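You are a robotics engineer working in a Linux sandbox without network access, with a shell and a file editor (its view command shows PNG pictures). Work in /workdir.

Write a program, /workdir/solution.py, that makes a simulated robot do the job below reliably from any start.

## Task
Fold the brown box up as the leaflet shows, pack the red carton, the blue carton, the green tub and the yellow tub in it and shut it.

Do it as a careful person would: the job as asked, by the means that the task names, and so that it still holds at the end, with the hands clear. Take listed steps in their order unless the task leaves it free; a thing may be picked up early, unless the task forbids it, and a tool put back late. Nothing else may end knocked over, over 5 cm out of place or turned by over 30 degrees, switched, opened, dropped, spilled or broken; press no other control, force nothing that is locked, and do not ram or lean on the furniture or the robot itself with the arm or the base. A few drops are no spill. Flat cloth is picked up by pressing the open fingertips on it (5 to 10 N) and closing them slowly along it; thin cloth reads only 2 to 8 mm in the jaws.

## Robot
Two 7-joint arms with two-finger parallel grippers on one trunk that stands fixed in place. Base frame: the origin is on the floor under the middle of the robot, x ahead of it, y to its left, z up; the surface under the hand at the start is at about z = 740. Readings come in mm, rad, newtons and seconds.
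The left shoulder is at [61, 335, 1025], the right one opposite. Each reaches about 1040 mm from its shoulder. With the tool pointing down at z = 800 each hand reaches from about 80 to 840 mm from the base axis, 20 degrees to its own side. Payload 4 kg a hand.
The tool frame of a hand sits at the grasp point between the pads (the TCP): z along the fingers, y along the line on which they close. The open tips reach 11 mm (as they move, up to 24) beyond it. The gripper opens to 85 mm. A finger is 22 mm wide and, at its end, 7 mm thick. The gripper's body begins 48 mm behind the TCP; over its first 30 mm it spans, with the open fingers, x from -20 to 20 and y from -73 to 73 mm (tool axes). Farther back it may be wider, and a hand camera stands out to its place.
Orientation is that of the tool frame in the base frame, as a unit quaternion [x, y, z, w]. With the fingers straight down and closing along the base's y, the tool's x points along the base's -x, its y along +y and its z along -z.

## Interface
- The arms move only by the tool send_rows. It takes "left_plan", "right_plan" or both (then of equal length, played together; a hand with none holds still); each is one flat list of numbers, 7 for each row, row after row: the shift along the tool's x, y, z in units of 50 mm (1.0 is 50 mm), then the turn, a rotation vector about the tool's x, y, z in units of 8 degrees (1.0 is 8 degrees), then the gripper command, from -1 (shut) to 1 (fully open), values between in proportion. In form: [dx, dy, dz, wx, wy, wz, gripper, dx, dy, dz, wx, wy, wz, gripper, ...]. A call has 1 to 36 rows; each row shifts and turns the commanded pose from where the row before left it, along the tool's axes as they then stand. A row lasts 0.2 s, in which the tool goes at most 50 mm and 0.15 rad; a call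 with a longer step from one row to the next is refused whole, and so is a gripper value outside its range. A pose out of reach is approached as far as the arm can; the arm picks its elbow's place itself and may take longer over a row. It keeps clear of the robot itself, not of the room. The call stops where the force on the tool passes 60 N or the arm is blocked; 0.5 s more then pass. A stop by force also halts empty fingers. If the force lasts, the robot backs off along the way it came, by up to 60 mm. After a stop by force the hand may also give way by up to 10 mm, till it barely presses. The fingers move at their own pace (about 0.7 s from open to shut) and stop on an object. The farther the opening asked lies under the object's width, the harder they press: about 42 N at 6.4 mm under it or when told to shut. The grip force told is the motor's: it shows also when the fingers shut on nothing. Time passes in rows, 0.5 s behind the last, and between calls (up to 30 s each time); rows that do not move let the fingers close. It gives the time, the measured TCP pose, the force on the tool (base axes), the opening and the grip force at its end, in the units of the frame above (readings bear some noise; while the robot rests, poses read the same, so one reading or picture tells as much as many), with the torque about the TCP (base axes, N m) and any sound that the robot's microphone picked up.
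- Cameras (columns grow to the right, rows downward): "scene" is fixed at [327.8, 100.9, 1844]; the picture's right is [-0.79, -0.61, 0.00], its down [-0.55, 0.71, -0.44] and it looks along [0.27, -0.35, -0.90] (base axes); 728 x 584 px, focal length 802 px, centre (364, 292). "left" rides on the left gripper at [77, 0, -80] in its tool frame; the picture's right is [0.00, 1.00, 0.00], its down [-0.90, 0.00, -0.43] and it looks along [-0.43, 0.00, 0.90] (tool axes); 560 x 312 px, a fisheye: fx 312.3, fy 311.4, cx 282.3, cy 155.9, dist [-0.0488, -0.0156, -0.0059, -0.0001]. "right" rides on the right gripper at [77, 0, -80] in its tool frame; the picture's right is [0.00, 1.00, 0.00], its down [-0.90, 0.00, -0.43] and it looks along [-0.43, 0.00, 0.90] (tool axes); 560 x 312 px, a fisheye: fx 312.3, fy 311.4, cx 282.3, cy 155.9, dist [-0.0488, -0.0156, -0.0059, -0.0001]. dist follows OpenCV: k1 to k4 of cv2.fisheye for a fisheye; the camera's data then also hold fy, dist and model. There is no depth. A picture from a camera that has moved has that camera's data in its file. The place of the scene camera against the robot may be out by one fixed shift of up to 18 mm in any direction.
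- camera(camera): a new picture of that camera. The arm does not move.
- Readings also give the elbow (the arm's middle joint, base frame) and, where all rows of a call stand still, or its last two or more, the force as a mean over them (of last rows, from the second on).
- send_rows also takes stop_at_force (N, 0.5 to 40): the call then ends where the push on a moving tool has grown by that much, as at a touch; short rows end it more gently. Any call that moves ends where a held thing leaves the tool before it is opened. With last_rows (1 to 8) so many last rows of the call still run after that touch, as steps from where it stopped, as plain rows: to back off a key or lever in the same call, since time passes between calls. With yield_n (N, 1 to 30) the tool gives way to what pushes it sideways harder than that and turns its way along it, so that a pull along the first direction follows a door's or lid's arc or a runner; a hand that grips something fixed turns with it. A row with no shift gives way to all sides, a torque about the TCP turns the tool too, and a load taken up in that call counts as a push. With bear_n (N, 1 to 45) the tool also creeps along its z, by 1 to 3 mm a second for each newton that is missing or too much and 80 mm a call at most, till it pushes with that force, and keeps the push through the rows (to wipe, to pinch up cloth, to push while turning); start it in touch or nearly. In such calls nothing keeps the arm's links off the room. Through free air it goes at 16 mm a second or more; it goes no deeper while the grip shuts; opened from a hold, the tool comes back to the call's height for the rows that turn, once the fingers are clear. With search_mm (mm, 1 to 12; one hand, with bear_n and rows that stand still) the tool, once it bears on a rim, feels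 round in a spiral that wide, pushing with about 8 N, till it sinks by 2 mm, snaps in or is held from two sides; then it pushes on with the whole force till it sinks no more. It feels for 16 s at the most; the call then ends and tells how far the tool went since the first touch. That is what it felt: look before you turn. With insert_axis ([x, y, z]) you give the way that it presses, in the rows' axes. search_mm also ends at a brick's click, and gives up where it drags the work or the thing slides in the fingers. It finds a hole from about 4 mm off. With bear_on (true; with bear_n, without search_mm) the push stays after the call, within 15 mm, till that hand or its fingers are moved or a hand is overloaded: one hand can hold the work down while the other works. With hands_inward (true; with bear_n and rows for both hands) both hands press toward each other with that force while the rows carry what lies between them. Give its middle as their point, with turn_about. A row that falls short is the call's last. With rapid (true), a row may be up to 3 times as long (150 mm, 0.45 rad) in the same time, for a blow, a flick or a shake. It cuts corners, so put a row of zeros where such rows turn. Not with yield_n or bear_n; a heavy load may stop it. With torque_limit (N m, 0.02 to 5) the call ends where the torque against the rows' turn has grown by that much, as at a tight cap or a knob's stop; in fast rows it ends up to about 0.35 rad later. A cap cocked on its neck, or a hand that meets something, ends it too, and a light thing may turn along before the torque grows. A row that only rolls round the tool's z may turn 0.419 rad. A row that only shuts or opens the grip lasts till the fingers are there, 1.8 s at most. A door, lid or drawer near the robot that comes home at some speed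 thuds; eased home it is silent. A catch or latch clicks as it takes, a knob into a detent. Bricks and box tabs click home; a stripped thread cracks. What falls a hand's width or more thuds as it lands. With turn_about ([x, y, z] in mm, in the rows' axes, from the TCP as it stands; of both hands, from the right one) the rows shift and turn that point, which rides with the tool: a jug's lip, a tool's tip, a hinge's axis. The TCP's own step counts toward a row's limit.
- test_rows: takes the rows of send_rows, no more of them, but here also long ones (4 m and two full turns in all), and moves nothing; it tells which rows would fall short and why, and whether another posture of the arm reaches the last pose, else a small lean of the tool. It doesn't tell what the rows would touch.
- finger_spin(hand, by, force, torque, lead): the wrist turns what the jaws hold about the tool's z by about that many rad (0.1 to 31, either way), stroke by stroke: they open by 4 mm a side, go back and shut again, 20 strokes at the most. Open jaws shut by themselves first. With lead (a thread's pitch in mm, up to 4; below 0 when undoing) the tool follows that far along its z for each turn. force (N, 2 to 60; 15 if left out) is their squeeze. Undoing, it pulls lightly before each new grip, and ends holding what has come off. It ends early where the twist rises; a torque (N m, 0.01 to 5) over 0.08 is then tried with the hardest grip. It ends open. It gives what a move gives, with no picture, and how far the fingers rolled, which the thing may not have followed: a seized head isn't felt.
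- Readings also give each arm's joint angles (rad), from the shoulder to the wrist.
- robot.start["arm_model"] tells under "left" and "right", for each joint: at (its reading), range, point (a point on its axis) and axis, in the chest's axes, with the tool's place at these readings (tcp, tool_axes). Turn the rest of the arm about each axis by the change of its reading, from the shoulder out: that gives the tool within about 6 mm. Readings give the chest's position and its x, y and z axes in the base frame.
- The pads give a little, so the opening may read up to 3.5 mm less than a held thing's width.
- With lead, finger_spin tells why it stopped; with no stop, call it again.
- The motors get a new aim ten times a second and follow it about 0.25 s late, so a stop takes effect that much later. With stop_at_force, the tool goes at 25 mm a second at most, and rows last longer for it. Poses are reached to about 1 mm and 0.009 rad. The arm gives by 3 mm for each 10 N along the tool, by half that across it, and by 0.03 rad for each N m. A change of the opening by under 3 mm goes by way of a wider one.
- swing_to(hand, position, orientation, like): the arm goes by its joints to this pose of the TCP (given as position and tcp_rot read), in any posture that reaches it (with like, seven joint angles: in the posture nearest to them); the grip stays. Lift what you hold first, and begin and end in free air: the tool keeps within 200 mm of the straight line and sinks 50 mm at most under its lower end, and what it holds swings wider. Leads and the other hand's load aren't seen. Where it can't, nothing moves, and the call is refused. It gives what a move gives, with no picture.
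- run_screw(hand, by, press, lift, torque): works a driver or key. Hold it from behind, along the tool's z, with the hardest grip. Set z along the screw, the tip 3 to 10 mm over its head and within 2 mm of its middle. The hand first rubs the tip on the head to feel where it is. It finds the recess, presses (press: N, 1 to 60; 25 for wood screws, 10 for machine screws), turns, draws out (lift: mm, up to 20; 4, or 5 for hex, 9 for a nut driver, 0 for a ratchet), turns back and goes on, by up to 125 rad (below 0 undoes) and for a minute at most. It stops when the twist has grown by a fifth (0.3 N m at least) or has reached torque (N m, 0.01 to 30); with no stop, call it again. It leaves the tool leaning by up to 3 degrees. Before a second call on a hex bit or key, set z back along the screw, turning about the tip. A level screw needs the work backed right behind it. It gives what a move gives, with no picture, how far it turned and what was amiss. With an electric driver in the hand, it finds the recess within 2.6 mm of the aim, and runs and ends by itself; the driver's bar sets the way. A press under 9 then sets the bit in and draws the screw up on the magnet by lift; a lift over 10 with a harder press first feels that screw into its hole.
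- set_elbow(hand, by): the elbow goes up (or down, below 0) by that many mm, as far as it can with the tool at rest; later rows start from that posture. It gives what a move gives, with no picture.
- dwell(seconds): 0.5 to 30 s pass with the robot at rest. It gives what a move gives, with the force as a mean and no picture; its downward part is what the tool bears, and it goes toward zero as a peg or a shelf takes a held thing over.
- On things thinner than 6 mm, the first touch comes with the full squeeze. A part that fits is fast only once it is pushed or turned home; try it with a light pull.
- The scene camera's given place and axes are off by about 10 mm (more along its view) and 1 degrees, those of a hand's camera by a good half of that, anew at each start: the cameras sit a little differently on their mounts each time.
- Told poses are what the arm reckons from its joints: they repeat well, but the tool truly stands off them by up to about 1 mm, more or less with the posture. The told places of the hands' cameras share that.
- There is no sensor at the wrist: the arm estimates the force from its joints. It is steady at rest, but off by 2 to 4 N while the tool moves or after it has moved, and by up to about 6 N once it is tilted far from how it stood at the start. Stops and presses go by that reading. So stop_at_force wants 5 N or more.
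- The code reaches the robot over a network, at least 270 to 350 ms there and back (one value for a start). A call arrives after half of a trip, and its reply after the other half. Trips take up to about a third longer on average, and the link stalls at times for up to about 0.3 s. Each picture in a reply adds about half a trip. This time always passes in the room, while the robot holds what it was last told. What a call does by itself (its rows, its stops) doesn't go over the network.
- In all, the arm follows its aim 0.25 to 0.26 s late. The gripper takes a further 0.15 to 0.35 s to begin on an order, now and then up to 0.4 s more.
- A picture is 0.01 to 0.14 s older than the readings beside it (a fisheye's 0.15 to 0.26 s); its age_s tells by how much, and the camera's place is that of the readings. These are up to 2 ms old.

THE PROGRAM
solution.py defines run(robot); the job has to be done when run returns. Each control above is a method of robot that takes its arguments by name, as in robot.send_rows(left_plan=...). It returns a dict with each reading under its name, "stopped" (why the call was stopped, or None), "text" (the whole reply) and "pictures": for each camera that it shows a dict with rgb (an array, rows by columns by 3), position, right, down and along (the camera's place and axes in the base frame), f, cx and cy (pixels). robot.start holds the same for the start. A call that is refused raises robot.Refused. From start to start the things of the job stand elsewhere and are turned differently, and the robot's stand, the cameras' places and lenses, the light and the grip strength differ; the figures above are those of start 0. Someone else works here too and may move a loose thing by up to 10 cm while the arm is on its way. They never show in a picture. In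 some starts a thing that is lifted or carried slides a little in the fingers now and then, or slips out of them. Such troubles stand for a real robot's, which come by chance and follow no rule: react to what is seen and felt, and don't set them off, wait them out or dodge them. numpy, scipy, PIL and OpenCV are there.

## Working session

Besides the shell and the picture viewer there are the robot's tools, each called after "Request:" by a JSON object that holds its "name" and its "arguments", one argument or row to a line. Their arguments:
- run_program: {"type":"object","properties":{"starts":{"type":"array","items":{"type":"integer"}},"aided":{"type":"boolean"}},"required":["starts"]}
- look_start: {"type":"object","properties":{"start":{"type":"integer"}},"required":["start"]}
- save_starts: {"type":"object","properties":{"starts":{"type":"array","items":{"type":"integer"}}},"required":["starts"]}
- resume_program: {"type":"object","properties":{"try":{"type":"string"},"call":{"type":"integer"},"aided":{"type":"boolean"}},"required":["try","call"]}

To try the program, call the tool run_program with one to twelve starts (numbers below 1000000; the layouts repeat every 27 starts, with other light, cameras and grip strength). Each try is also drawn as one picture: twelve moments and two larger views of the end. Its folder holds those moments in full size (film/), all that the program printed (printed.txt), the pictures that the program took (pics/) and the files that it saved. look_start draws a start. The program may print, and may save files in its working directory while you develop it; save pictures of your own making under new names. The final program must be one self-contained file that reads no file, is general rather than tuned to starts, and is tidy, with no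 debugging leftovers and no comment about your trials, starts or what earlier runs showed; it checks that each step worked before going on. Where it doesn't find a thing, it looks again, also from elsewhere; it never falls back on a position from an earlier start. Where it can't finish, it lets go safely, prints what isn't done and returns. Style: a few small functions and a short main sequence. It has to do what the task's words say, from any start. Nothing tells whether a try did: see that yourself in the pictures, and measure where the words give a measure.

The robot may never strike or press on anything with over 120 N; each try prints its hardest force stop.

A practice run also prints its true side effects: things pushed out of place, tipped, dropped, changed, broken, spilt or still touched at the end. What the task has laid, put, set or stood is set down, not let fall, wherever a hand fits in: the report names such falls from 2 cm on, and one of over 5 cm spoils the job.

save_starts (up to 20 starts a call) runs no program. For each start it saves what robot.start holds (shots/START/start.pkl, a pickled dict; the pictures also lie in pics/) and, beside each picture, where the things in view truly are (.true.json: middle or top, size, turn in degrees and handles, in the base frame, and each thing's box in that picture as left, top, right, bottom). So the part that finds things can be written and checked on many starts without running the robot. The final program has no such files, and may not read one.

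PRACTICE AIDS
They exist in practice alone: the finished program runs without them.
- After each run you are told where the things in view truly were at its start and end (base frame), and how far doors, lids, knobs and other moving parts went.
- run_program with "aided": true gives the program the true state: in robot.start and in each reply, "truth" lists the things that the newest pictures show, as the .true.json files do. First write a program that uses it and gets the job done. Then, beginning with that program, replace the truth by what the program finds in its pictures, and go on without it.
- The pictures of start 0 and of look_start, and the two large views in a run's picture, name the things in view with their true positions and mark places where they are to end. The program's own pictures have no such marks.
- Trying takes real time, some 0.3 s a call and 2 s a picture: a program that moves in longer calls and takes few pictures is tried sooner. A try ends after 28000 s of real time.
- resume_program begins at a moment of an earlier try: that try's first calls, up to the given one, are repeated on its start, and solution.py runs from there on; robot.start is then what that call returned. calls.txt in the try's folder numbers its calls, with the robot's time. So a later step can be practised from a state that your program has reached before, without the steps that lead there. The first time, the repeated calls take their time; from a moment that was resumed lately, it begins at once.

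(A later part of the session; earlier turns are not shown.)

```bash
cd /workdir && wc -l src/*.py && cat src/p1.py
```

```text
  411 src/p1.py
  282 src/p2.py
  571 src/p3.py
 1264 total
"""Folds a roll-end mailer box, packs two cartons and two tubs in it and shuts it.

Lengths are in mm and angles in degrees. The box frame has its origin on the table under the middle
of the box's floor, with u to the right, v toward the lid and w up.
"""
from collections import namedtuple

import cv2
import numpy as np
from scipy.optimize import least_squares
from scipy.spatial.transform import Rotation

X, Y, Z = np.eye(3)
TABLE = 740.0
SIDE = {"left": -1, "right": 1}
OTHER = {"left": "right", "right": "left"}


class Snag(Exception):
    """A move or a check did not go as planned."""


# ---------------------------------------------------------------- geometry

def vec(*values):
    return np.array(values, float)


def unit(v):
    return v / np.linalg.norm(v)


def sin(angle):
    return np.sin(np.radians(angle))


def cos(angle):
    return np.cos(np.radians(angle))


def wrap(angle):
    return (angle + 180) % 360 - 180


def bearing(v):
    return np.degrees(np.arctan2(v[1], v[0]))


def level(angle):
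    return vec(cos(angle), sin(angle), 0)


def turn(axis, angle):
    return cv2.Rodrigues(axis * np.radians(angle))[0]


def axes(z, x):
    """The rotation whose z axis is z and whose x axis is as near to x as can be."""
    z = unit(z)
    y = unit(np.cross(z, x))
    return np.column_stack([np.cross(y, z), y, z])


# ---------------------------------------------------------------- the box

Panel = namedtuple("Panel", "parent hinge outward rim tangent")


def panel(parent, hinge, outward, corners):
    """A panel of the flat blank, with points along its rim in the card's middle plane."""
    corners = np.array([(u, v, 1.5) for u, v in corners])
    if cv2.contourArea(corners[:, :2].astype(np.float32), True) < 0:
        corners = corners[::-1]
    rim, tangent = [], []
    for a, b in zip(corners, np.roll(corners, -1, 0)):
        count = max(1, round(np.linalg.norm(b - a) / 6))
        rim += [a] + [a + (b - a) * (i + 0.5) / count for i in range(count)]
        tangent += [0 * X] + [unit(b - a)] * count
    return Panel(parent, vec(*hinge, 1.5), vec(*outward, 0), np.array(rim), np.array(tangent))


def blank_panels():
    def both(half):
        return half + [(-u, v) for u, v in half[::-1]]

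    panels = {
        "floor": panel(None, (0, 0), (0, 1), both([(96.5, -81.5), (96.5, 81.5)])),
        "front": panel("floor", (0, -81.5), (0, -1), both([(97, -81.5), (97, -126.5)])),
        "top": panel("front", (0, -126.5), (0, -1), both([(93.5, -126.5), (93.5, -133.5)])),
        "inner": panel("top", (0, -133.5), (0, -1), both(
            [(93, -133.5), (91, -175.5), (71, -175.5), (69, -178.5), (38, -178.5), (36, -175.5)])),
        "back": panel("floor", (0, 81.5), (0, 1), both([(96, 81.5), (95, 126.5)])),
        "lid": panel("back", (0, 126.5), (0, 1), both([(92.5, 126.5), (92.5, 279.5)])),
        "flap": panel("lid", (0, 279.5), (0, 1), both([(87, 279.5), (76, 317)])),
    }
    for hand, s in SIDE.items():
        def add(name, parent, hinge, outward, corners):
            panels[f"{hand} {name}"] = panel(parent, (s * hinge[0], hinge[1]), (s * outward[0], outward[1]),
                                             [(s * u, v) for u, v in corners])

        side = f"{hand} side"
        add("side", "floor", (96.5, 0), (1, 0), [(96.5, -78), (141.5, -78), (141.5, 78), (96.5, 78)])
        add("front ear", side, (0, -78), (0, -1), [(100, -78), (140, -78), (140, -116), (130, -136), (100, -136)])
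        add("back ear", side, (0, 78), (0, 1), [(100, 78), (140, 78), (140, 111), (130, 131), (100, 131)])
        add("wing", "lid", (92.5, 0), (1, 0),
            [(92.5, 133), (102, 137), (114, 149), (129, 174), (129, 259), (92.5, 273)])
    return panels


PANELS = blank_panels()


class Box:
    """Where the box is and how far each of its creases is bent."""

    def __init__(self, x, y, yaw, **bends):
        self.state = {**dict.fromkeys(PANELS, 0.0), **bends, "x": x, "y": y, "yaw": yaw}

    def __getitem__(self, name):
        return self.state[name]

    def but(self, changes):
        return Box(**{**self.state, **changes})

    def way(self, u, v, w):
        return turn(Z, self["yaw"]) @ vec(u, v, w)

    def at(self, u, v, w):
        return vec(self["x"], self["y"], TABLE) + self.way(u, v, w)

    def local(self, point):
        return (point - self.at(0, 0, 0)) @ turn(Z, self["yaw"])

    def frames(self):
        """For each panel, the rotation and shift that take it from the flat blank to its place."""
        frames = {None: (turn(Z, self["yaw"]), self.at(0, 0, 0))}
        for name, p in PANELS.items():
            rotation, shift = frames[p.parent]
            bent = rotation @ turn(vec(p.outward[1], -p.outward[0], 0), self[name])
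            frames[name] = (bent, shift + (rotation - bent) @ p.hinge)
        return frames

    def rims(self):
        """All rim points, their tangents and the normals of their panels."""
        frames = self.frames()
        parts = [(p.rim @ frames[name][0].T + frames[name][1], p.tangent @ frames[name][0].T,
                  np.broadcast_to(frames[name][0][:, 2], p.rim.shape)) for name, p in PANELS.items()]
        return [np.concatenate(part) for part in zip(*parts)]


RIM_OWNER = np.concatenate([[name] * len(p.rim) for name, p in PANELS.items()])
RIM_SPLITS = np.cumsum([len(p.rim) for p in PANELS.values()])[:-1]


# ---------------------------------------------------------------- pictures

SHUT_FINGERS = np.array([(20, 312), (140, 245), (205, 245), (205, 190), (235, 172), (330, 172), (360, 190),
                         (360, 245), (425, 245), (545, 312)])


class Camera:
    """What is learnt about a camera: how it sits on its mount and how the table looks through it."""

    def __init__(self):
        self.mount = np.zeros(6)
        self.tint = None


class View:
    """One picture, with its colours taken against the table's."""

    def __init__(self, camera, picture):
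        self.camera, self.picture = camera, picture
        self.axes = np.column_stack([picture["right"], picture["down"], picture["along"]])
        log = np.log(cv2.GaussianBlur(picture["rgb"].astype(np.float32), (0, 0), 0.7) + 3)
        self.light = log[..., 2]
        self.free = np.ones(self.light.shape, np.uint8)
        if "dist" in picture:
            cv2.fillPoly(self.free, [SHUT_FINGERS], 0)
        tints = np.dstack([log[..., 1] - log[..., 2], log[..., 0] - log[..., 1]])
        bright = np.percentile(self.light, 75)
        if camera.tint is None:
            spots = self.sample(np.dstack([tints, self.light, self.free]), self.project(grid(420, 820, -750, 50)))
            spots = spots[spots[..., 3] > 0.99]
            camera.tint = np.median(spots[spots[:, 2] > np.percentile(spots[:, 2], 92) - 0.25, :2], 0)
        self.yellow, self.red = (tints - camera.tint).transpose(2, 0, 1).astype(np.float32)
        dark = ((self.light < bright - 0.75) & (self.yellow < 0.1)).astype(np.uint8)
        dark = cv2.dilate(cv2.erode(dark, np.ones((7, 7))), np.ones((13, 13)))
        self.known = (self.free & (1 - dark)).astype(np.float32)
        self.card = np.clip(self.yellow / 0.22, 0, 1) * (self.yellow < 0.6) * (self.red > 0) * (self.red < 0.45)
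        self.vote = np.clip(4 * self.card - 2, -1, 1) * self.known

    def project(self, points):
        p, mount = self.picture, self.camera.mount
        seen = ((points - p["position"]) @ self.axes - mount[:3]) @ turn(mount[3:], 1)
        flat, depth = seen[..., :2], seen[..., 2:]
        if "dist" not in p:
            return flat / depth * p["f"] + (p["cx"], p["cy"])
        radius = np.linalg.norm(flat, axis=-1, keepdims=True) + 1e-9
        angle = np.arctan2(radius, depth)
        bent = angle * np.polyval([*p["dist"][::-1], 1], np.minimum(angle, 1.2) ** 2)
        return flat / radius * bent * (p["f"], p["fy"]) + (p["cx"], p["cy"])

    @staticmethod
    def sample(image, pixels):
        return cv2.remap(image.astype(np.float32), pixels.astype(np.float32), None, cv2.INTER_LINEAR)


def grid(x0, x1, y0, y1, z=TABLE, step=4):
    xs, ys = np.meshgrid(np.arange(x0, x1, step), np.arange(y0, y1, step), indexing="ij")
    return np.dstack([xs, ys, np.full(xs.shape, z)]).astype(float)


# ---------------------------------------------------------------- finding the box

def silhouette(view, box):
    """The box as the view would show it, and the pixels of its rims on both faces of the card."""
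    points, _, normals = box.rims()
    faces = view.project(np.stack([points + 1.5 * normals, points - 1.5 * normals]))
    mask = np.zeros(view.light.shape, np.uint8)
    for face in faces:
        for polygon in np.split(np.round(face * 8).astype(np.int32), RIM_SPLITS):
            cv2.fillPoly(mask, [polygon], 1, shift=3)
    return mask, faces


def overlap(views, box):
    return sum(float((view.vote * silhouette(view, box)[0]).sum()) for view in views)


def outline_edges(view, box, reach):
    """Follows the box's outline through the view and seeks the card's edge up to reach pixels from it.

    Gives the rim points that were matched, their face, the edge's pixel and normal, and how many were tried.
    """
    points, tangents, normals = box.rims()
    mask, faces = silhouette(view, box)
    middle = faces.mean(0)
    along = view.project(points + tangents) - middle
    along /= np.linalg.norm(along, axis=1, keepdims=True) + 1e-9
    out = along[:, ::-1] * (1, -1)
    out *= np.sign(((view.project(points + np.cross(tangents, normals)) - middle) * out).sum(1, keepdims=True))
    upper = ((faces[0] - faces[1]) * out).sum(1) > 0
    pixels = np.where(upper[:, None], faces[0], faces[1])

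    def probe(image, offsets, chosen=slice(None), sideways=0):
        return view.sample(image, (pixels + sideways * along)[chosen, None] + out[chosen, None] * offsets[:, None])

    chosen = np.flatnonzero(tangents.any(1) & (probe(mask, vec(2.5, 4, 6)).max(1) < 0.1)
                            & (probe(mask, vec(-2, -4)).min(1) > 0.9) & (probe(view.known, vec(-4, 4)).min(1) > 0.99))
    if not len(chosen):
        return chosen, chosen, pixels[chosen], out[chosen], 0
    offsets = np.arange(-reach - 4, reach + 4.1, 0.5)
    card, light, known = (np.mean([probe(image, offsets, chosen, k) for k in (-1.5, 0, 1.5)], 0)
                          for image in (view.card, np.exp(view.light), view.known))
    count = len(offsets) - 16
    step = sum(card[:, 8 - k:8 - k + count] - card[:, 8 + k:8 + k + count] for k in (4, 6, 8)) / 3
    step *= (known[:, :count] > 0.99) & (known[:, 16:] > 0.99)
    slope = np.abs(light[:, 9:9 + count] - light[:, 7:7 + count]) / light.max(1, keepdims=True)
    score = np.clip(step, 0, 0.7) * (0.05 + slope) * (1 - 0.3 * np.abs(offsets[8:-8]) / reach)
    best = score.argmax(1)
    weight = score ** 4 * (np.abs(np.arange(count) - best[:, None]) <= 2) + 1e-30
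    offset = weight @ offsets[8:-8] / weight.sum(1)
    good = step[np.arange(len(best)), best] > 0.35
    found = chosen[good]
    return found, np.where(upper[found], 1.5, -1.5), pixels[found] + out[found] * offset[good, None], out[found], len(chosen)


def fit_box(views, box, bends=(), cameras=(), reaches=(14, 8, 4, 3)):
    """Lays the box's outline onto the card's edges by moving it, the named bends and the cameras' mounts.

    Gives the box and the share of its visible outline that then lies on an edge.
    """
    names = ["x", "y", "yaw", *bends]
    prior = np.concatenate([[box[name] for name in names]] + [camera.mount for camera in cameras])
    spread = np.concatenate([[6, 6, 3], [10] * len(bends)] + [[3, 3, 3, 0.5, 0.5, 0.5]] * len(cameras))

    def unpack(values):
        for camera, mount in zip(cameras, values[len(names):].reshape(-1, 6)):
            camera.mount = mount
        return box.but(dict(zip(names, values)))

    def misses(values):
        points, _, normals = unpack(values).rims()
        parts = [((view.project(points[i] + face[:, None] * normals[i]) - pixels) * out).sum(1)
                 for view, (i, face, pixels, out, _) in zip(views, edges)]
        return np.concatenate(parts + [(values - prior) / spread])

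    values = prior.copy()
    for reach in reaches:
        edges = [outline_edges(view, unpack(values), reach) for view in views]
        values = least_squares(misses, values, loss="cauchy", f_scale=reach / 4, x_scale=spread, max_nfev=12).x
    hits = (np.abs(misses(values)[:-len(values)]) < 2).sum()
    return unpack(values), hits / max(sum(e[4] for e in edges), 30)


def find_blank(views):
    """Searches the whole table for the flat blank."""
    places = grid(100, 1050, -800, 300)
    votes = sum(view.sample(view.vote, view.project(places)) for view in views)
    best = (-np.inf,)
    for yaw in range(-180, 180, 4):
        points = Box(0, 0, yaw).rims()[0]
        inside = np.zeros((181, 181), np.uint8)
        for polygon in np.split(np.round(points[:, 1::-1] / 4 + 90).astype(np.int32), RIM_SPLITS):
            cv2.fillPoly(inside, [polygon], 1)
        template = 2.0 * inside - cv2.dilate(inside, np.ones((11, 11)))
        scores = cv2.filter2D(np.clip(votes, -1, 1), -1, template, borderType=cv2.BORDER_CONSTANT)
        cell = np.unravel_index(scores.argmax(), scores.shape)
        best = max(best, (scores[cell], *places[cell][:2], yaw))
    return Box(*best[1:])


def chase(views, box):
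    """Shifts and turns the box, in ever smaller steps, until it covers the most card."""
    best = overlap(views, box)
    for step in (32, 16, 8, 4):
        for _ in range(12):
            moves = [box.but({name: box[name] + k * size}) for k in (-1, 1)
                     for name, size in (("x", step), ("y", step), ("yaw", step / 3))]
            scores = [overlap(views, moved) for moved in moves]
            if max(scores) <= best:
                break
            best, box = max(scores), moves[np.argmax(scores)]
    return box


def scan_bend(views, box, name, low=0, high=120):
    """The bend of one crease that best explains the views; of equally good ones, the nearest to the expected."""
    angles = np.arange(low, high + 1, 4.0)
    scores = [overlap(views, box.but({name: a})) - 2 * abs(a - box[name]) for a in angles]
    return angles[np.argmax(scores)]


def flute_bend(view, box, name, low, high):
    """The bend of a panel that stands before other card, told by the flutes in its cut edge; 0 if none show."""
    rim = PANELS[name].rim
    edge = rim[np.abs(rim[:, 0]) == np.abs(rim[:, 0]).max()]
    line = np.array([(edge[0, 0], v, 1.5) for v in np.arange(edge[:, 1].min() + 6, edge[:, 1].max() - 2)])
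    scores = {0: 0.045}
    for angle in range(low, high + 1, 3):
        rotation, shift = box.but({name: angle}).frames()[name]
        pixels = view.project((line + Z * vec(-1.5, 0, 1.5)[:, None, None]) @ rotation.T + shift)
        light = view.sample(view.light, pixels)
        ripple = np.abs(light - cv2.blur(light, (9, 1))) * view.sample(view.free, pixels)
        scores[angle] = max(np.median(ripple, 1).max(), scores.get(angle, 0))
    return max(scores, key=scores.get)


def table_edge(views):
    """The x of the table's near edge."""
    places = grid(180, 520, -600, 40)
    votes = 0
    for view in views:
        plain = (np.abs(view.red) < 0.08) & (np.abs(view.yellow) < 0.1) & (view.known > 0)
        other = (view.card < 0.5) & ~plain
        votes += view.sample((1.0 * plain - 2.0 * other) * view.free, view.project(places)).sum(1)
    return places[np.cumsum(votes).argmin(), 0, 0]


# ---------------------------------------------------------------- finding the things to pack

Item = namedtuple("Item", "name centre yaw miss")
SLOTS = {"red carton": (-40, 31), "blue carton": (40, 31), "green tub": (-43, -28), "yellow tub": (43, -28)}


def colour_strength(view, name):
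    red, yellow = view.red, view.yellow
    lit = view.light + yellow + red > np.percentile(view.light, 75) - 0.9
    return {"red carton": (red - np.abs(yellow)) * lit,
            "blue carton": -yellow - red / 2,
            "green tub": -red + 2 * np.minimum(yellow, 0),
            "yellow tub": yellow - 0.3 - 3 * np.maximum(np.abs(red - 0.1) - 0.2, 0)}[name]


def item_points(name, centre, yaw):
    """Points that span an item's coloured part: a whole carton, or a tub's lid."""
    if "carton" in name:
        points = [(x, y, z) for x in (-35, 0, 35) for y in (-25, 0, 25) for z in (0, 33)]
    else:
        points = [(27 * cos(a), 27 * sin(a), z) for a in range(0, 360, 15) for z in (24, 33)]
    return centre + np.array(points) @ turn(Z, yaw).T


def spot_item(view, name, edge, floor=TABLE):
    """Finds an item on the table in one view, or gives None; miss tells how badly its shape fits, in mm."""
    strength = colour_strength(view, name)
    places = grid(edge + 10, 950, -900, 260, floor + 28, 3)
    amount = cv2.blur(view.sample(np.clip(strength - 0.25, 0, 0.3), view.project(places)), (27, 27))
    if amount.max() < 0.005:
        return None
    guess = places[np.unravel_index(cv2.blur(amount, (9, 9)).argmax(), amount.shape)]
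    middle = view.project(guess)
    scale = np.linalg.norm(view.project(guess + view.axes[:, 0]) - middle)
    pixels = np.indices(strength.shape)[::-1].transpose(1, 2, 0)
    distance = np.linalg.norm(pixels - middle, axis=2) / scale
    mask = (strength > max(0.13, 0.36 * np.percentile(strength[distance < 45], 97))) & (distance < 75)
    _, labels = cv2.connectedComponents(cv2.dilate(mask.astype(np.uint8), np.ones((3, 3))))
    sizes = np.bincount(labels[mask & (distance < 45)], minlength=1)
    pixels = pixels[mask & np.isin(labels, np.flatnonzero(sizes > 0.08 * sizes.sum()))]
    if not len(pixels):
        return None
    ways = np.array([level(a)[:2] for a in range(0, 360, 10)]).T
    extent = (pixels @ ways).max(0)

    def misses(q):
        return ((view.project(item_points(name, vec(q[0], q[1], floor), q[2])) @ ways).max(0) - extent) / scale

    fit = min((least_squares(misses, [*guess[:2], yaw], loss="soft_l1", max_nfev=20)
               for yaw in ((0, 45, 90, 135) if "carton" in name else (0,))), key=lambda f: f.cost)
    return Item(name, vec(*fit.x[:2], floor), fit.x[2], np.sqrt(np.mean(fit.fun ** 2)))
```

```bash
cd /workdir && cat src/p2.py
```

```text
# ---------------------------------------------------------------- the arms

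Stop = namedtuple("Stop", "position rotation width step", defaults=(0, 46))
CAMERA = vec(77, 0, -80)


def fingertip(point, rotation, width=0, step=46):
    """The stop that puts the middle of the fingers' ends at a point."""
    beyond = np.interp(width, [20, 40, 60, 72, 85], [23.6, 21.9, 18.4, 15, 10.3])
    return Stop(point - beyond * rotation[:, 2], rotation, width, step)


def shoulder(hand):
    return vec(60, -335 * SIDE[hand], 1025)


def radial(hand, point):
    return unit((point - shoulder(hand)) * (1, 1, 0))


def stretch(hand, stop):
    """How far the wrist is from the shoulder; the arm works well from 280 to 712."""
    return np.linalg.norm(stop.position - 310 * stop.rotation[:, 2] - shoulder(hand))


def twist(hand, stop):
    """How far the wrist is rolled from having the camera on its far side."""
    return wrap(bearing(stop.rotation[:, 0]) - bearing(radial(hand, stop.position)))


def leaned(hand, point, camera_side, down=-Z, toward=None, limit=706):
    """A hand's rotation for work at a point, with the fingers leaning away no more than the reach demands."""
    toward = radial(hand, point) if toward is None else toward
    for angle in range(0, 50, 2):
        rotation = axes(down * cos(angle) + toward * sin(angle), camera_side)
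        if all(stretch(hand, fingertip(point + up * Z, rotation)) < limit for up in (0, 70)):
            break
    return rotation


def viewpoint(hand, target, camera_side, distance):
    """The stop from which a hand's camera has the target in the part of its picture that the fingers leave free."""
    for angle in range(0, 60, 3):
        rotation = axes(-Z * cos(angle) + radial(hand, target) * sin(angle), camera_side)
        stop = Stop(target - rotation @ (distance * vec(-sin(14), 0, cos(14)) + CAMERA), rotation)
        if stretch(hand, stop) < 690:
            break
    return stop


class Arms:
    """Moves the hands through lists of stops and raises Snag where they do not get there."""

    def __init__(self, robot):
        self.robot, self.reading, self.clicks = robot, robot.start, 0
        self.aim = {hand: Stop(None, None, 85) for hand in SIDE}

    def call(self, control, **arguments):
        try:
            self.reading = {**self.reading, **getattr(self.robot, control)(**arguments)}
        except self.robot.Refused as refusal:
            raise Snag(f"{control} was refused: {refusal}")
        self.clicks += self.reading["text"].partition("heard:")[2].split("\n")[0].count("click")
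        return self.reading

    def here(self, hand):
        return Stop(vec(*self.reading[f"{hand}_position"]),
                    Rotation.from_quat(self.reading[f"{hand}_tcp_rot"]).as_matrix(), self.aim[hand].width)

    def shifted(self, hand, shift, **changes):
        here = self.here(hand)
        return here._replace(position=here.position + shift, **changes)

    def force(self, hand):
        return vec(*self.reading[f"{hand}_force"])

    def opening(self, hand):
        return self.reading[f"{hand}_grip_width"]

    def rows(self, ways):
        rows = {hand: [] for hand in ways}
        for k in range(max(map(len, ways.values()))):
            legs = {}
            for hand, way in ways.items():
                start, end = self.aim[hand], way[min(k, len(way) - 1)]
                legs[hand] = (start, end, Rotation.from_matrix(start.rotation.T @ end.rotation).as_rotvec(True))
                self.aim[hand] = end
            count = int(np.ceil(max(max(np.linalg.norm(end.position - start.position) / end.step,
                                        np.linalg.norm(spin) / 8, 0.5) for start, end, spin in legs.values()) - 1e-6))
            for hand, (start, end, spin) in legs.items():
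                for i in range(count):
                    shift = (end.position - start.position) @ start.rotation @ turn(spin, i / count)
                    rows[hand].append([*shift / count / 50, *spin / count / 8, end.width / 42.5 - 1])
        return rows

    def move(self, ways, loaded=False, **options):
        """Plays the ways of one or both hands together. A loaded hand goes on from its aim, not from where it is.

        Tells whether a touch that was asked for ended the move.
        """
        if not loaded:
            self.aim.update({hand: self.here(hand) for hand in ways})
        rows = self.rows(ways)
        for i in range(0, max(map(len, rows.values())), 36):
            plans = {f"{hand}_plan": np.ravel(part[i:i + 36]).tolist() for hand, part in rows.items()}
            reading = self.call("send_rows", **plans, **options)
            stopped, short = reading["stopped"], "out of reach" in reading["text"]
            if stopped or short:
                self.aim = {hand: self.here(hand) for hand in SIDE}
                if stopped and "as much as was asked" in stopped:
                    return True
                raise Snag(stopped or "a pose was out of reach")
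        return False

    def travel(self, hand, stop):
        """Goes to a stop through free air, rolling the wrist the way round that it can go."""
        here = self.here(hand)
        start, end = twist(hand, here), twist(hand, stop)
        way = [stop, stop]
        if abs(end - start) > 120:
            middle = (here.position + stop.position) / 2
            side = level(bearing(radial(hand, middle)) + (start + end) / 2)
            way.insert(0, Stop(middle, axes(here.rotation[:, 2] + stop.rotation[:, 2], side), stop.width))
        self.move({hand: way})

    def swing(self, hand, stop):
        """Goes to a stop by the joints and ends with the elbow up and the wrist unwound."""
        s = SIDE[hand]
        like = np.radians([s * bearing(radial(hand, stop.position)), 25, 0, 88, 0, 66, s * twist(hand, stop)])
        self.call("swing_to", hand=hand, position=stop.position.tolist(), like=like.tolist(),
                  orientation=Rotation.from_matrix(stop.rotation).as_quat().tolist())

    def bear(self, hand, force, shift=0 * Z):
        """Presses straight down, and goes on pressing after the call."""
        rotation = self.here(hand).rotation
        row = [*(shift @ rotation / 300).tolist(), 0, 0, 0, -1]
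        reading = self.call("send_rows", **{f"{hand}_plan": row * 6}, bear_n=force, bear_on=True,
                            insert_axis=(-rotation[2]).tolist())
        return not reading["stopped"] and self.force(hand)[2] > 0.6 * force


# ---------------------------------------------------------------- looking and holding

class Job:
    """The robot and all that is known about the table."""

    def __init__(self, robot):
        self.arms = Arms(robot)
        self.cameras = {hand: Camera() for hand in SIDE}
        self.box = self.edge = self.holding = None
        self.relief = dict.fromkeys(SIDE, 0 * Z)
        self.items = {}

    def see(self, hand):
        return View(self.cameras[hand], self.arms.call("camera", camera=hand)["pictures"][hand])

    def look(self, hand, target, distance, camera_side=None):
        side = -SIDE[hand] * Y if camera_side is None else camera_side
        self.arms.travel(hand, viewpoint(hand, target, side, distance))
        return self.see(hand)

    def sweep(self):
        """Pictures of the whole table, from right to left."""
        return [self.look("right", vec(580, y, TABLE), 470) for y in (-690, -460, -230, 0)]


def home(hand):
    return Stop(vec(480, -130 - 370 * SIDE[hand], 1020), axes(-Z, -SIDE[hand] * Y))


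def measure(job, view, *bends, reach=14):
    """Brings the box's place and the named bends up to date from one view."""
    box = job.box
    for name in bends:
        box = box.but({name: scan_bend([view], box, name, -60 if "ear" in name else 0)})
    box, share = fit_box([view], box, bends, reaches=(reach, 8, 4, 3))
    if share < 0.5:
        raise Snag("the box is not where it was")
    job.box = box


def survey(job, *bends):
    """Looks at the whole box from above and finds it again, also if it was moved."""
    for distance in (400, 480, 340):
        view = job.look("right", job.box.at(0, 70, 0), distance)
        moved = job.box = chase([view], job.box)
        try:
            return measure(job, view, *bends)
        except Snag:
            job.box = moved
    raise Snag("the box was not found")


def calibrate(job, hand):
    """Learns how a hand's camera sits on its mount, from three sides of the flat blank."""
    s, middle, camera = SIDE[hand], job.box.at(0, 70, 0), job.cameras[hand]
    views = [job.look(hand, middle, distance, side) for distance, side in ((390, -s * Y), (330, X), (270, s * Y))]
    mount = camera.mount
    job.box, share = fit_box(views, chase(views, job.box), cameras=[camera], reaches=(24, 14, 8, 4, 3))
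    if share < 0.75:
        camera.mount = mount
        raise Snag(f"the {hand} camera's views of the blank disagree")


def rest(job, hand):
    """Takes a hand up and out to its own side of the box."""
    arms, box, s = job.arms, job.box, SIDE[hand]
    clear = TABLE + (230 if box["back"] > 15 else 120)
    point = box.at(s * 260, 40, clear - TABLE)
    if arms.here(hand).position[2] < clear - 20:
        arms.move({hand: [arms.shifted(hand, (clear - arms.here(hand).position[2]) * Z)]})
    if s * box.local(arms.here(hand).position)[0] < 220:
        arms.travel(hand, fingertip(point, leaned(hand, point, box.way(s, 0, 0))))


def lift_off(job, hand):
    """Ends a press without dragging the card."""
    first = job.arms.shifted(hand, 30 * Z - job.relief[hand], step=7)
    job.relief[hand] = 0 * Z
    job.arms.move({hand: [first, first._replace(position=first.position + 70 * Z, step=46)]})


def let_go(job):
    if job.holding:
        hand, job.holding = job.holding[0], None
        lift_off(job, hand)
        rest(job, hand)


def hold(job, hand, u, v, force):
    """Holds the card down on the table with one hand's shut fingers, out of the other hand's way."""
    arms, box, s = job.arms, job.box, SIDE[hand]
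    if job.holding == (hand, u, v) and arms.force(hand)[2] > 0.5 * force:
        return
    let_go(job)
    rest(job, OTHER[hand])
    rotation = leaned(hand, box.at(u, v, 0), box.way(s, 0, 0), box.way(-s * sin(20), 0, -cos(20)), limit=696)
    for push in (force, 0.8 * force, 0.65 * force):
        arms.travel(hand, fingertip(box.at(u, v, 95), rotation))
        arms.move({hand: [fingertip(box.at(u, v, 14), rotation)]})
        arms.move({hand: [arms.shifted(hand, -16 * Z, step=2.5)]}, stop_at_force=6)
        job.holding = (hand, u, v)
        if arms.bear(hand, push):
            job.relief[hand] = arms.force(hand) * (0.55, 0.55, 0)
            if arms.bear(hand, push, job.relief[hand]):
                return
        job.holding = None
        lift_off(job, hand)
    raise Snag("the card could not be held down")


def stand_back(job):
    """Frees both hands from whatever they are at and takes them home."""
    arms, job.holding = job.arms, None
    for hand in sorted(SIDE, key=lambda h: -arms.here(h).position[2]):
        width = min(85, arms.opening(hand) + 14) if arms.opening(hand) > 1.5 else 0
        rise = max(0, TABLE + 190 - arms.here(hand).position[2])
        way = [arms.shifted(hand, 0 * Z, width=width), arms.shifted(hand, min(rise, 30) * Z, width=width, step=8),
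               arms.shifted(hand, rise * Z, width=width, step=25)]
        job.relief[hand] = 0 * Z
        for action in (lambda: arms.move({hand: way}), lambda: arms.swing(hand, home(hand)),
                       lambda: arms.move({hand: [home(hand)]})):
            try:
                action()
            except Snag as snag:
                print(f"standing back with the {hand} hand: {snag}")


def attempt(job, step, *arguments, tries=4):
    """Runs a step, which checks its own result; after a snag it stands back, finds the box again and repeats."""
    for count in range(tries):
        try:
            if count:
                stand_back(job)
                if job.box:
                    survey(job)
            return step(job, *arguments)
        except Snag as snag:
            print(f"{step.__name__} {' '.join(arguments)}: {snag}")
    raise Snag(f"{step.__name__} {' '.join(arguments)} failed {tries} times")
```

```bash
cd /workdir && sed -n 1,420p src/p3.py
```

```text
# ---------------------------------------------------------------- making room

DRAG_POINTS = [((-120, 101), (120, 101)), ((-120, -103), (120, 101)), ((-120, 101), (120, -103)),
               ((-120, -103), (-111, 235)), ((120, -103), (111, 235))]
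Grip = namedtuple("Grip", "stop size lack")


def take_stock(job):
    """Finds the blank, the table's edge and the things to pack."""
    job.box = None
    views = job.sweep()
    job.box = find_blank(views)
    calibrate(job, "right")
    job.edge = table_edge(views)
    note_items(job, views)


def note_items(job, views):
    for name in SLOTS:
        seen = [item for item in (spot_item(view, name, job.edge) for view in views) if item]
        if seen:
            job.items[name] = min(seen, key=lambda item: item.miss)


def workplace(job):
    """Where both arms reach every crease, with the box's floor on the table."""
    return job.box.but({"x": max(job.edge + 122, 455), "y": -150, "yaw": -89})


def part_way(box, goal, share, turn_share=None):
    """The blank on its way to a goal, turning about its middle."""
    turned = box.but({"yaw": box["yaw"] + (turn_share or share) * wrap(goal["yaw"] - box["yaw"])})
    shift = (1 - share) * box.at(0, 70, 0) + share * goal.at(0, 70, 0) - turned.at(0, 70, 0)
    return turned.but({"x": box["x"] + shift[0], "y": box["y"] + shift[1]})


def next_place(box, goal):
    """Where one drag takes the blank; it makes its big turns further from the table's left end."""
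    spin = abs(wrap(goal["yaw"] - box["yaw"]))
    goal = goal.but({"y": goal["y"] - 60 * (spin > 45)})
    distance = np.linalg.norm(goal.at(0, 70, 0) - box.at(0, 70, 0))
    return part_way(box, goal, 170 / max(distance, 170), 42 / max(spin, 42))


def swept(job):
    """Points that the blank's rims pass on their way to the workplace."""
    places, goal = [job.box], workplace(job)
    for _ in range(7):
        places.append(next_place(places[-1], goal))
    rims = [place.rims()[0] for place in places]
    return np.concatenate([a + (b - a) * k for a, b in zip(rims, rims[1:]) for k in (0.25, 0.5, 0.75, 1)])


def distance_to(points, centre):
    return np.linalg.norm((points - centre)[:, :2], axis=1).min()


def in_the_way(job, item):
    start = distance_to(job.box.rims()[0], item.centre)
    return (workplace(job).local(item.centre)[0] < 235
            or distance_to(swept(job), item.centre) < min(55, start - 4))


def free_spot(job, name):
    """A place on the right for an item, in easy reach and clear of the blank and of the others."""
    passed, goal = swept(job), workplace(job)
    others = np.array([item.centre for item in job.items.values() if item.name != name] + [0 * Z])

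    def cost(spot):
        lacks = (115 - distance_to(others, spot), 80 - distance_to(passed, spot), 280 - goal.local(spot)[0],
                 np.linalg.norm((spot - shoulder("right"))[:2]) - 670)
        return np.linalg.norm(spot - goal.at(280, 0, 0)) + 20 * np.maximum(lacks, 0).sum()

    return min(grid(max(job.edge + 90, 460), 720, -760, -400, step=20).reshape(-1, 3), key=cost)


def close_look(job, name):
    """Finds an item from right above it; where it is gone, searches the table for it."""
    for count in range(5):
        if name in job.items:
            guess = job.items[name]
            side = grip_on(job, guess).stop.rotation[:, 0] * (1, 1, 0)
            view = job.look("right", guess.centre + 33 * Z, 210 + 40 * count, unit(side))
            item = spot_item(view, name, job.edge, floor_under(job, guess.centre))
            if item and item.miss < 3 + count and np.linalg.norm(item.centre - guess.centre) < 30:
                job.items[name] = item
                return item
            if item:
                job.items[name] = item
                continue
        note_items(job, job.sweep())
    raise Snag(f"the {name} was not found")


def floor_under(job, point):
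    u, v, _ = job.box.local(point)
    return TABLE + 3 * (abs(u) < 96 and abs(v) < 82)


def gap_to(item, points):
    """How far the nearest of some points is from an item, seen from above."""
    offsets = np.abs((points - item.centre) @ turn(Z, item.yaw))[:, :2]
    if "tub" in item.name:
        return np.linalg.norm(offsets, axis=1).min() - 27
    return (offsets - (35, 25)).max(1).min()


def grip_on(job, item, lengthwise=True):
    """The best open-fingered stop on an item, the item's width between the fingers and how much room or reach lacks."""
    choices = []
    if "tub" in item.name:
        grips = [(heading, 54) for heading in range(0, 360, 15)]
    else:
        grips = [(item.yaw + k * 90, 70 if k % 2 else 50) for k in range(4) if lengthwise or k % 2 == 0]
    for heading, size in grips:
        side, width = level(heading), min(size + 22, 85)
        rotation = leaned("right", item.centre + 10 * Z, side, toward=side)
        stop = Stop(item.centre + (32 - 8 * rotation[2, 0]) * Z, rotation, width)
        fingers = item.centre + np.array([x * side + k * (width / 2 + y) * rotation[:, 1]
                                          for x in (-13, 0, 13) for y in (0, 12) for k in (-1, 1)])
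        gap = min([gap_to(other, fingers) for other in job.items.values() if other.name != item.name] + [12])
        lack = (max(0, 3 - gap) + max(0, abs(twist("right", stop)) - 140)
                + max(0, stretch("right", stop._replace(position=stop.position + 75 * Z)) - 710))
        cost = abs(twist("right", stop) + 20) + 25 * (12 - gap) + 2 * (size - 50) + 150 * rotation[2, 0] + 30 * lack
        choices.append((cost, Grip(stop, size, lack)))
    return min(choices, key=lambda choice: choice[0])[1]


def pick_up(job, item, lengthwise=True):
    """Grips an item and gives the stop at which it did so."""
    arms = job.arms
    grip, size, _ = grip_on(job, item, lengthwise)
    arms.travel("right", grip._replace(position=grip.position + 75 * Z))
    arms.move({"right": [grip._replace(position=grip.position + 24 * Z)]})
    if arms.move({"right": [grip._replace(step=5)]}, stop_at_force=12):
        raise Snag(f"a finger landed on something at the {item.name}")
    arms.move({"right": [grip._replace(width=30)] * 2})
    if not size - 6 < arms.opening("right") < size + 4:
        raise Snag(f"the {item.name} is not square in the fingers")
    return grip._replace(width=30)


def carry(job, item, grip, spot, camera_side, over=()):
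    """Carries a gripped item low over the table, by way of the points in over, and sets it down on a spot."""
    arms = job.arms
    held = grip.position - item.centre
    rotation = turn(Z, bearing(camera_side) - bearing(grip.rotation[:, 0])) @ grip.rotation
    way = [grip._replace(position=grip.position + 41 * Z, step=14)]
    way += [Stop(point + held, rotation, 30, 36) for point in over or [spot + 41 * Z]]
    width = arms.opening("right") + 12
    try:
        arms.move({"right": way})
        arms.move({"right": [Stop(spot + held - Z, rotation, 30, 5)]}, stop_at_force=9)
    finally:
        below = arms.here("right").position - held
        job.items[item.name] = item._replace(centre=vec(*below[:2], TABLE))
    if below[2] > spot[2] + 12:
        raise Snag(f"the {item.name} met something on its way down")
    arms.move({"right": [arms.shifted("right", 0 * Z, width=width)] * 2
                        + [arms.shifted("right", up * Z, width=width, step=step) for up, step in ((40, 15), (100, 46))]})


def move_aside(job, item):
    spot = free_spot(job, item.name)
    carry(job, item, pick_up(job, item), spot, radial("right", spot))
    return close_look(job, item.name)


def put_aside(job, name):
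    item = close_look(job, name)
    if in_the_way(job, item) and in_the_way(job, move_aside(job, item)):
        raise Snag(f"the {name} is still in the way")


def drag(job, target):
    """Slides the blank toward a place under one fingertip of each hand; on small panels far apart they also turn it."""
    arms = job.arms
    places = [part_way(job.box, target, k) for k in np.linspace(0, 1.1, 7)]

    def track(point):
        return [place.at(*point, 0) for place in places]

    def farthest(hand, point):
        return max(track(point), key=lambda spot: np.linalg.norm(spot - shoulder(hand)))

    def merit(pair):
        excess = [np.linalg.norm((farthest(hand, point) - shoulder(hand))[:2]) - 780 for hand, point in zip(SIDE, pair)]
        overhang = [job.edge + 15 - spot[0] for point in pair for spot in track(point)]
        return unit(track(pair[0])[3] - track(pair[1])[3])[1] - max(0, *excess) / 200 - max(0, *overhang) / 20

    ways = {}
    for hand, point in zip(SIDE, max((pair[::k] for pair in DRAG_POINTS for k in (1, -1)), key=merit)):
        far = farthest(hand, point)
        rotation = leaned(hand, far, radial(hand, far), -Z * cos(6) + radial(hand, far) * sin(6), limit=700)
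        spots = [spot + 11 * rotation[:, 0] for spot in track(point)]
        ways[hand] = ([fingertip(spots[0] + w * Z, rotation, 0, step) for w, step in ((70, 46), (12, 30), (-6, 5))]
                      + [fingertip(spot - 6 * Z, rotation, 0, 11) for spot in spots + spots[-1:]]
                      + [fingertip(spots[-1] + w * Z, rotation, 0, step) for w, step in ((8, 6), (80, 46))])
    for hand in ("right", "left"):
        arms.travel(hand, ways[hand][0])
    arms.move(ways)
    arms.travel("left", home("left")._replace(rotation=axes(-Z, X)))


def place_blank(job):
    for _ in range(12):
        survey(job)
        box, goal = job.box, workplace(job)
        if abs(box["x"] - goal["x"]) < 9 and abs(box["y"] - goal["y"]) < 15 and abs(wrap(box["yaw"] - goal["yaw"])) < 4:
            return job.arms.travel("right", home("right"))
        drag(job, next_place(box, goal))
    raise Snag("the blank does not follow the fingers")


# ---------------------------------------------------------------- folding

def crease(job, hand, name, along, length, top, deep=0, wait=3):
    """Bends a panel that lies on the table over to top degrees, so that it stays about half that far.

    The finger's side bites the panel's cut edge and lifts it, goes under the gap that stays and folds it over.
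    """
    box, p = job.box, PANELS[name]
    hinge = box.at(*(p.hinge + along * np.abs(np.cross(p.outward, Z)))[:2], 0)
    out = box.way(*p.outward)
    rotation = leaned(hand, hinge + (length + 18) * out, out, toward=box.way(0, 1, 0), limit=710)

    def at(r, w, step=46):
        return fingertip(hinge + r * out + (w - 1.8 + 5 * abs(rotation[2, 1])) * Z + 11 * rotation[:, 0], rotation, 0, step)

    def arc(angle, step):
        r = length - 12
        return at(r * cos(angle) + 1.5 * sin(angle), 1.5 + r * sin(angle) - 1.5 * cos(angle), step)

    job.arms.travel(hand, at(length + 6, 70))
    job.arms.move({hand: [at(length + 6, 7, 25)]})
    way = [at(length + 6, 0, 2.5)] * 2
    if box[name] < 15:
        way += [at(length - 13, 0, 3)] * 3 + [at((length - 13) * cos(a), length * sin(a), 2.5) for a in (8, 16, 24, 32)]
        way += [at(length + 3, length * sin(32), 8), at(length + 6, 2, 10)]
    way += [at((length - 8) * cos(a), length * sin(a) - 9, 5) for a in (20, 35, 50, 65, 80)]
    way += [arc(a, 6) for a in [*range(95, top, 15), top]]
    way += [way[-1]._replace(position=way[-1].position - deep * Z, step=4)] * wait
    way += [arc(a, 14) for a in range(top - 20, 89, -20)] + [at(25, length - 12, 14), at(30, 75, 14)]
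    job.arms.move({hand: way})


def fold_side(job, hand):
    s, name = SIDE[hand], f"{hand} side"
    parts = (name, f"{hand} front ear", f"{hand} back ear")
    hold(job, OTHER[hand], -s * 45, 0, 42)
    measure(job, job.look(hand, job.box.at(s * 105, 20, 0), 270), *parts)
    for _ in range(3):
        crease(job, hand, name, 0, 45, 170, 12, 26)
        job.box = job.box.but(dict(zip(parts, (94, -44, -44))))
        measure(job, job.look(hand, job.box.at(s * 105, 20, 0), 270), *parts)
        if job.box[name] > 88:
            return
    raise Snag(f"the {name} stands at {job.box[name]:.0f} degrees")


def sweep_ear(job, hand, end):
    """Swings an ear in with the outer finger and pinches it against its side; end is 1 at the back, -1 in front."""
    box, s = job.box, SIDE[hand]
    rotation = axes(-Z, box.way(0, 1, 0))

    def at(u, v, w, step=46, width=60):
        return Stop(box.at(s * u, end * v, w + 18.4), rotation, width, step)

    def arc(angle, w, step):
        off = 1.5 + 6.5 * abs(cos(angle)) + 11 * abs(sin(angle))
        return at(133 - 37 * sin(angle) + off * cos(angle), 78 + 37 * cos(angle) + off * sin(angle), w, step)

    job.arms.travel(hand, arc(-65, 70, 46))
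    job.arms.move({hand: [arc(-65, 12, 20)] + [arc(a, 12, 12) for a in (-40, -15, 10, 35, 60, 85)]
                         + [at(89, 55, 15, 9)] * 2 + [at(89, 55, 15, 9, 21 if end > 0 else 24)] * 2})
    job.arms.call("dwell", seconds=0.5)
    job.arms.move({hand: [at(89, 55, 15)] * 2 + [at(89, 80, 15, 10), at(89, 102, 15, 12), at(89, 102, 70)]})


def fold_ears(job, hand):
    s = SIDE[hand]
    hold(job, OTHER[hand], *((-45, 0) if s > 0 else (25, 45)), 42)
    ears = {f"{hand} back ear": 1, f"{hand} front ear": -1}
    for _ in range(6):
        view = job.look(hand, job.box.at(s * 80, 0, 30), 260)
        measure(job, view)
        job.box = job.box.but({name: flute_bend(view, job.box, name, -60, 102) for name in ears})
        loose = [name for name in ears if job.box[name] < 72]
        if not loose:
            return
        sweep_ear(job, hand, ears[loose[0]])
        job.box = job.box.but({loose[0]: 85, f"{hand} side": 90})
    raise Snag("an ear does not stay in")


def raise_front(job):
    """Lifts the front wall by the left edge of its inner part, far enough for a finger to get under it."""
    hold(job, "right", 25, 45, 42)
    for count in range(4):
        measure(job, job.look("left", job.box.at(-50, -70, 10), 300), "front")
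        box = job.box
        if box["front"] > 30:
            return
        rotation = axes(-Z, box.way(-1, 0, 0))

        def at(u, angle, step, up=0):
            return fingertip(box.at(-u - 11, -81.5 - 84 * cos(angle), up - 1 + 84 * sin(angle)), rotation, 0, step)

        job.arms.travel("left", at(98, 0, 46, 90))
        job.arms.move({"left": [at(98, 0, 40, 9), at(98, 0, 4)] + [at(82, 0, 4)] * 3
                               + [at(82, a, 6) for a in (8, 16, 24, 35, 45, 60, 75)] + [at(82, 90, 6)] * 12
                               + [at(82, 60, 10), at(105, 60, 10), at(115, 60, 46, 50)]})
        job.box = box.but({"front": 43})
    raise Snag("the front wall does not stay up")


def roll_inner_wall(job):
    """Pushes the front wall up with the left finger, rolls its inner part over the ears and ends on the floor."""
    box = job.box

    def at(v, w, lean, step=8):
        rotation = axes(box.way(sin(10), cos(10) * sin(lean), -cos(10) * cos(lean)), box.way(-1, 0, 0))
        return fingertip(box.at(-45, v, w) + 7 * rotation[:, 2], rotation, 0, step)

    def arc(centre, r, angle, lean):
        return at(centre[0] + r * sin(angle) - 8.5 * cos(angle), centre[1] + r * cos(angle) + 8.5 * sin(angle), lean)

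    foot, top, inner = (-81.5, 1.5), (-81.5, 46.5), (-74.5, 46.5)
    first = arc(foot, 92, -62, 14)
    job.arms.travel("left", first._replace(position=first.position + box.way(0, -20, 75), step=46))
    job.arms.move({"left": [first._replace(position=first.position + box.way(0, -15, 0), step=30)]
                           + [arc(foot, *p) for p in ((87, -50, 14), (84, -35, 17), (81, -20, 21), (80, 0, 25))]
                           + [arc(top, *p) for p in ((35, 20, 25), (36, 40, 20), (38, 60, 15), (40, 80, 10))]
                           + [arc(inner, *p) for p in ((34, 100, 0), (35, 120, -5), (36, 140, -15))]
                           + [at(-51, 17, -20, 5)] * 3 + [at(-53, 9, -20, 5)] * 3})
    job.arms.bear("left", 30)


def pinch_wall(job):
    """Squeezes the inner wall against the front wall with the right hand."""
    box = job.box
    rotation = axes(box.way(-sin(8), 0, -cos(8)), box.way(1, 0, 0))

    def at(v, w, width, step):
        return Stop(box.at(40, v, w) - 24 * rotation[:, 2], rotation, width, step)

    job.arms.travel("right", at(-76, 90, 66, 46))
    job.arms.move({"right": [at(-76, 30, 66, 20), at(-76, 7, 66, 8)]
                            + [at(-76, 7, width, 8) for width in (40, 28, 16, 0) for _ in range(3)]
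                            + [at(-77, 3, 0, 2)] * 3})
    job.arms.move({"right": [at(-78, 7, 40, 8)] * 4 + [at(-78, 90, 40, 20)]}, loaded=True)


def press_down(job, hand, u, v, w):
    """Pushes on something about as high as the box with the shut fingers, which aim for height w."""
    box = job.box
    rotation = axes(-Z, box.way(SIDE[hand], 0, 0))
    way = [fingertip(box.at(u, v, height), rotation, 0, step)
           for height, step in [(100, 46), (62, 20)] + [(w, 3)] * 4 + [(56, 6), (100, 46)]]
    job.arms.travel(hand, way[0])
    job.arms.move({hand: way})


def lock_front(job):
    """Rolls the front wall over the ears and presses its two tabs into their slots."""
    arms = job.arms
    hold(job, "right", 25, 45, 42)
    measure(job, job.look("left", job.box.at(-50, -70, 10), 300), "front")
    if job.box["front"] < 80:
        arms.clicks = 0
        roll_inner_wall(job)
        job.holding = None
        lift_off(job, "right")
        pinch_wall(job)
        rest(job, "right")
        lift_off(job, "left")
        job.box = job.box.but({"front": 90, "top": 90, "inner": 90})
    let_go(job)
    for u in (-20, 50, -53):
        measure(job, job.look("left", job.box.at(-40, -20, 10), 300), "front")
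        if job.box["front"] < 80:
            raise Snag("the front wall sprang open")
        press_down(job, "left", u, -78, 30)
        if arms.clicks >= 2:
            return
    raise Snag("the tabs were not heard to click home")


def fold_wing(job, hand):
    s, name = SIDE[hand], f"{hand} wing"
    hold(job, OTHER[hand], -s * 35, 205, 32)
    for _ in range(4):
        view = job.look(hand, job.box.at(s * 100, 190, 0), 250)
        measure(job, view)
        job.box = job.box.but({name: flute_bend(view, job.box, name, 15, 135)})
        if job.box[name] > 90:
            return
        crease(job, hand, name, 215, 36.5, 175, 6, 24)
        job.box = job.box.but({name: 100})
    raise Snag(f"the {name} does not stay up")


def fold_flap(job):
    """The flap is bent only part of the way, so that its spring holds the lid shut later."""
    hold(job, "left", -35, 205, 32)
    for _ in range(4):
        measure(job, job.look("right", job.box.at(70, 250, 0), 240), "flap")
        if job.box["flap"] > 32:
            return
        crease(job, "right", "flap", 20, 37.5, 100, 0, 8)
        job.box = job.box.but({"flap": 47})
    raise Snag("the flap does not stay up")


def raise_back(job):
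    """Takes the lid by its flap and stands the back wall up; it springs back part of the way."""
    hold(job, "left", -25, -25, 30)
    measure(job, job.look("right", job.box.at(50, 170, 20), 340), "back")
```

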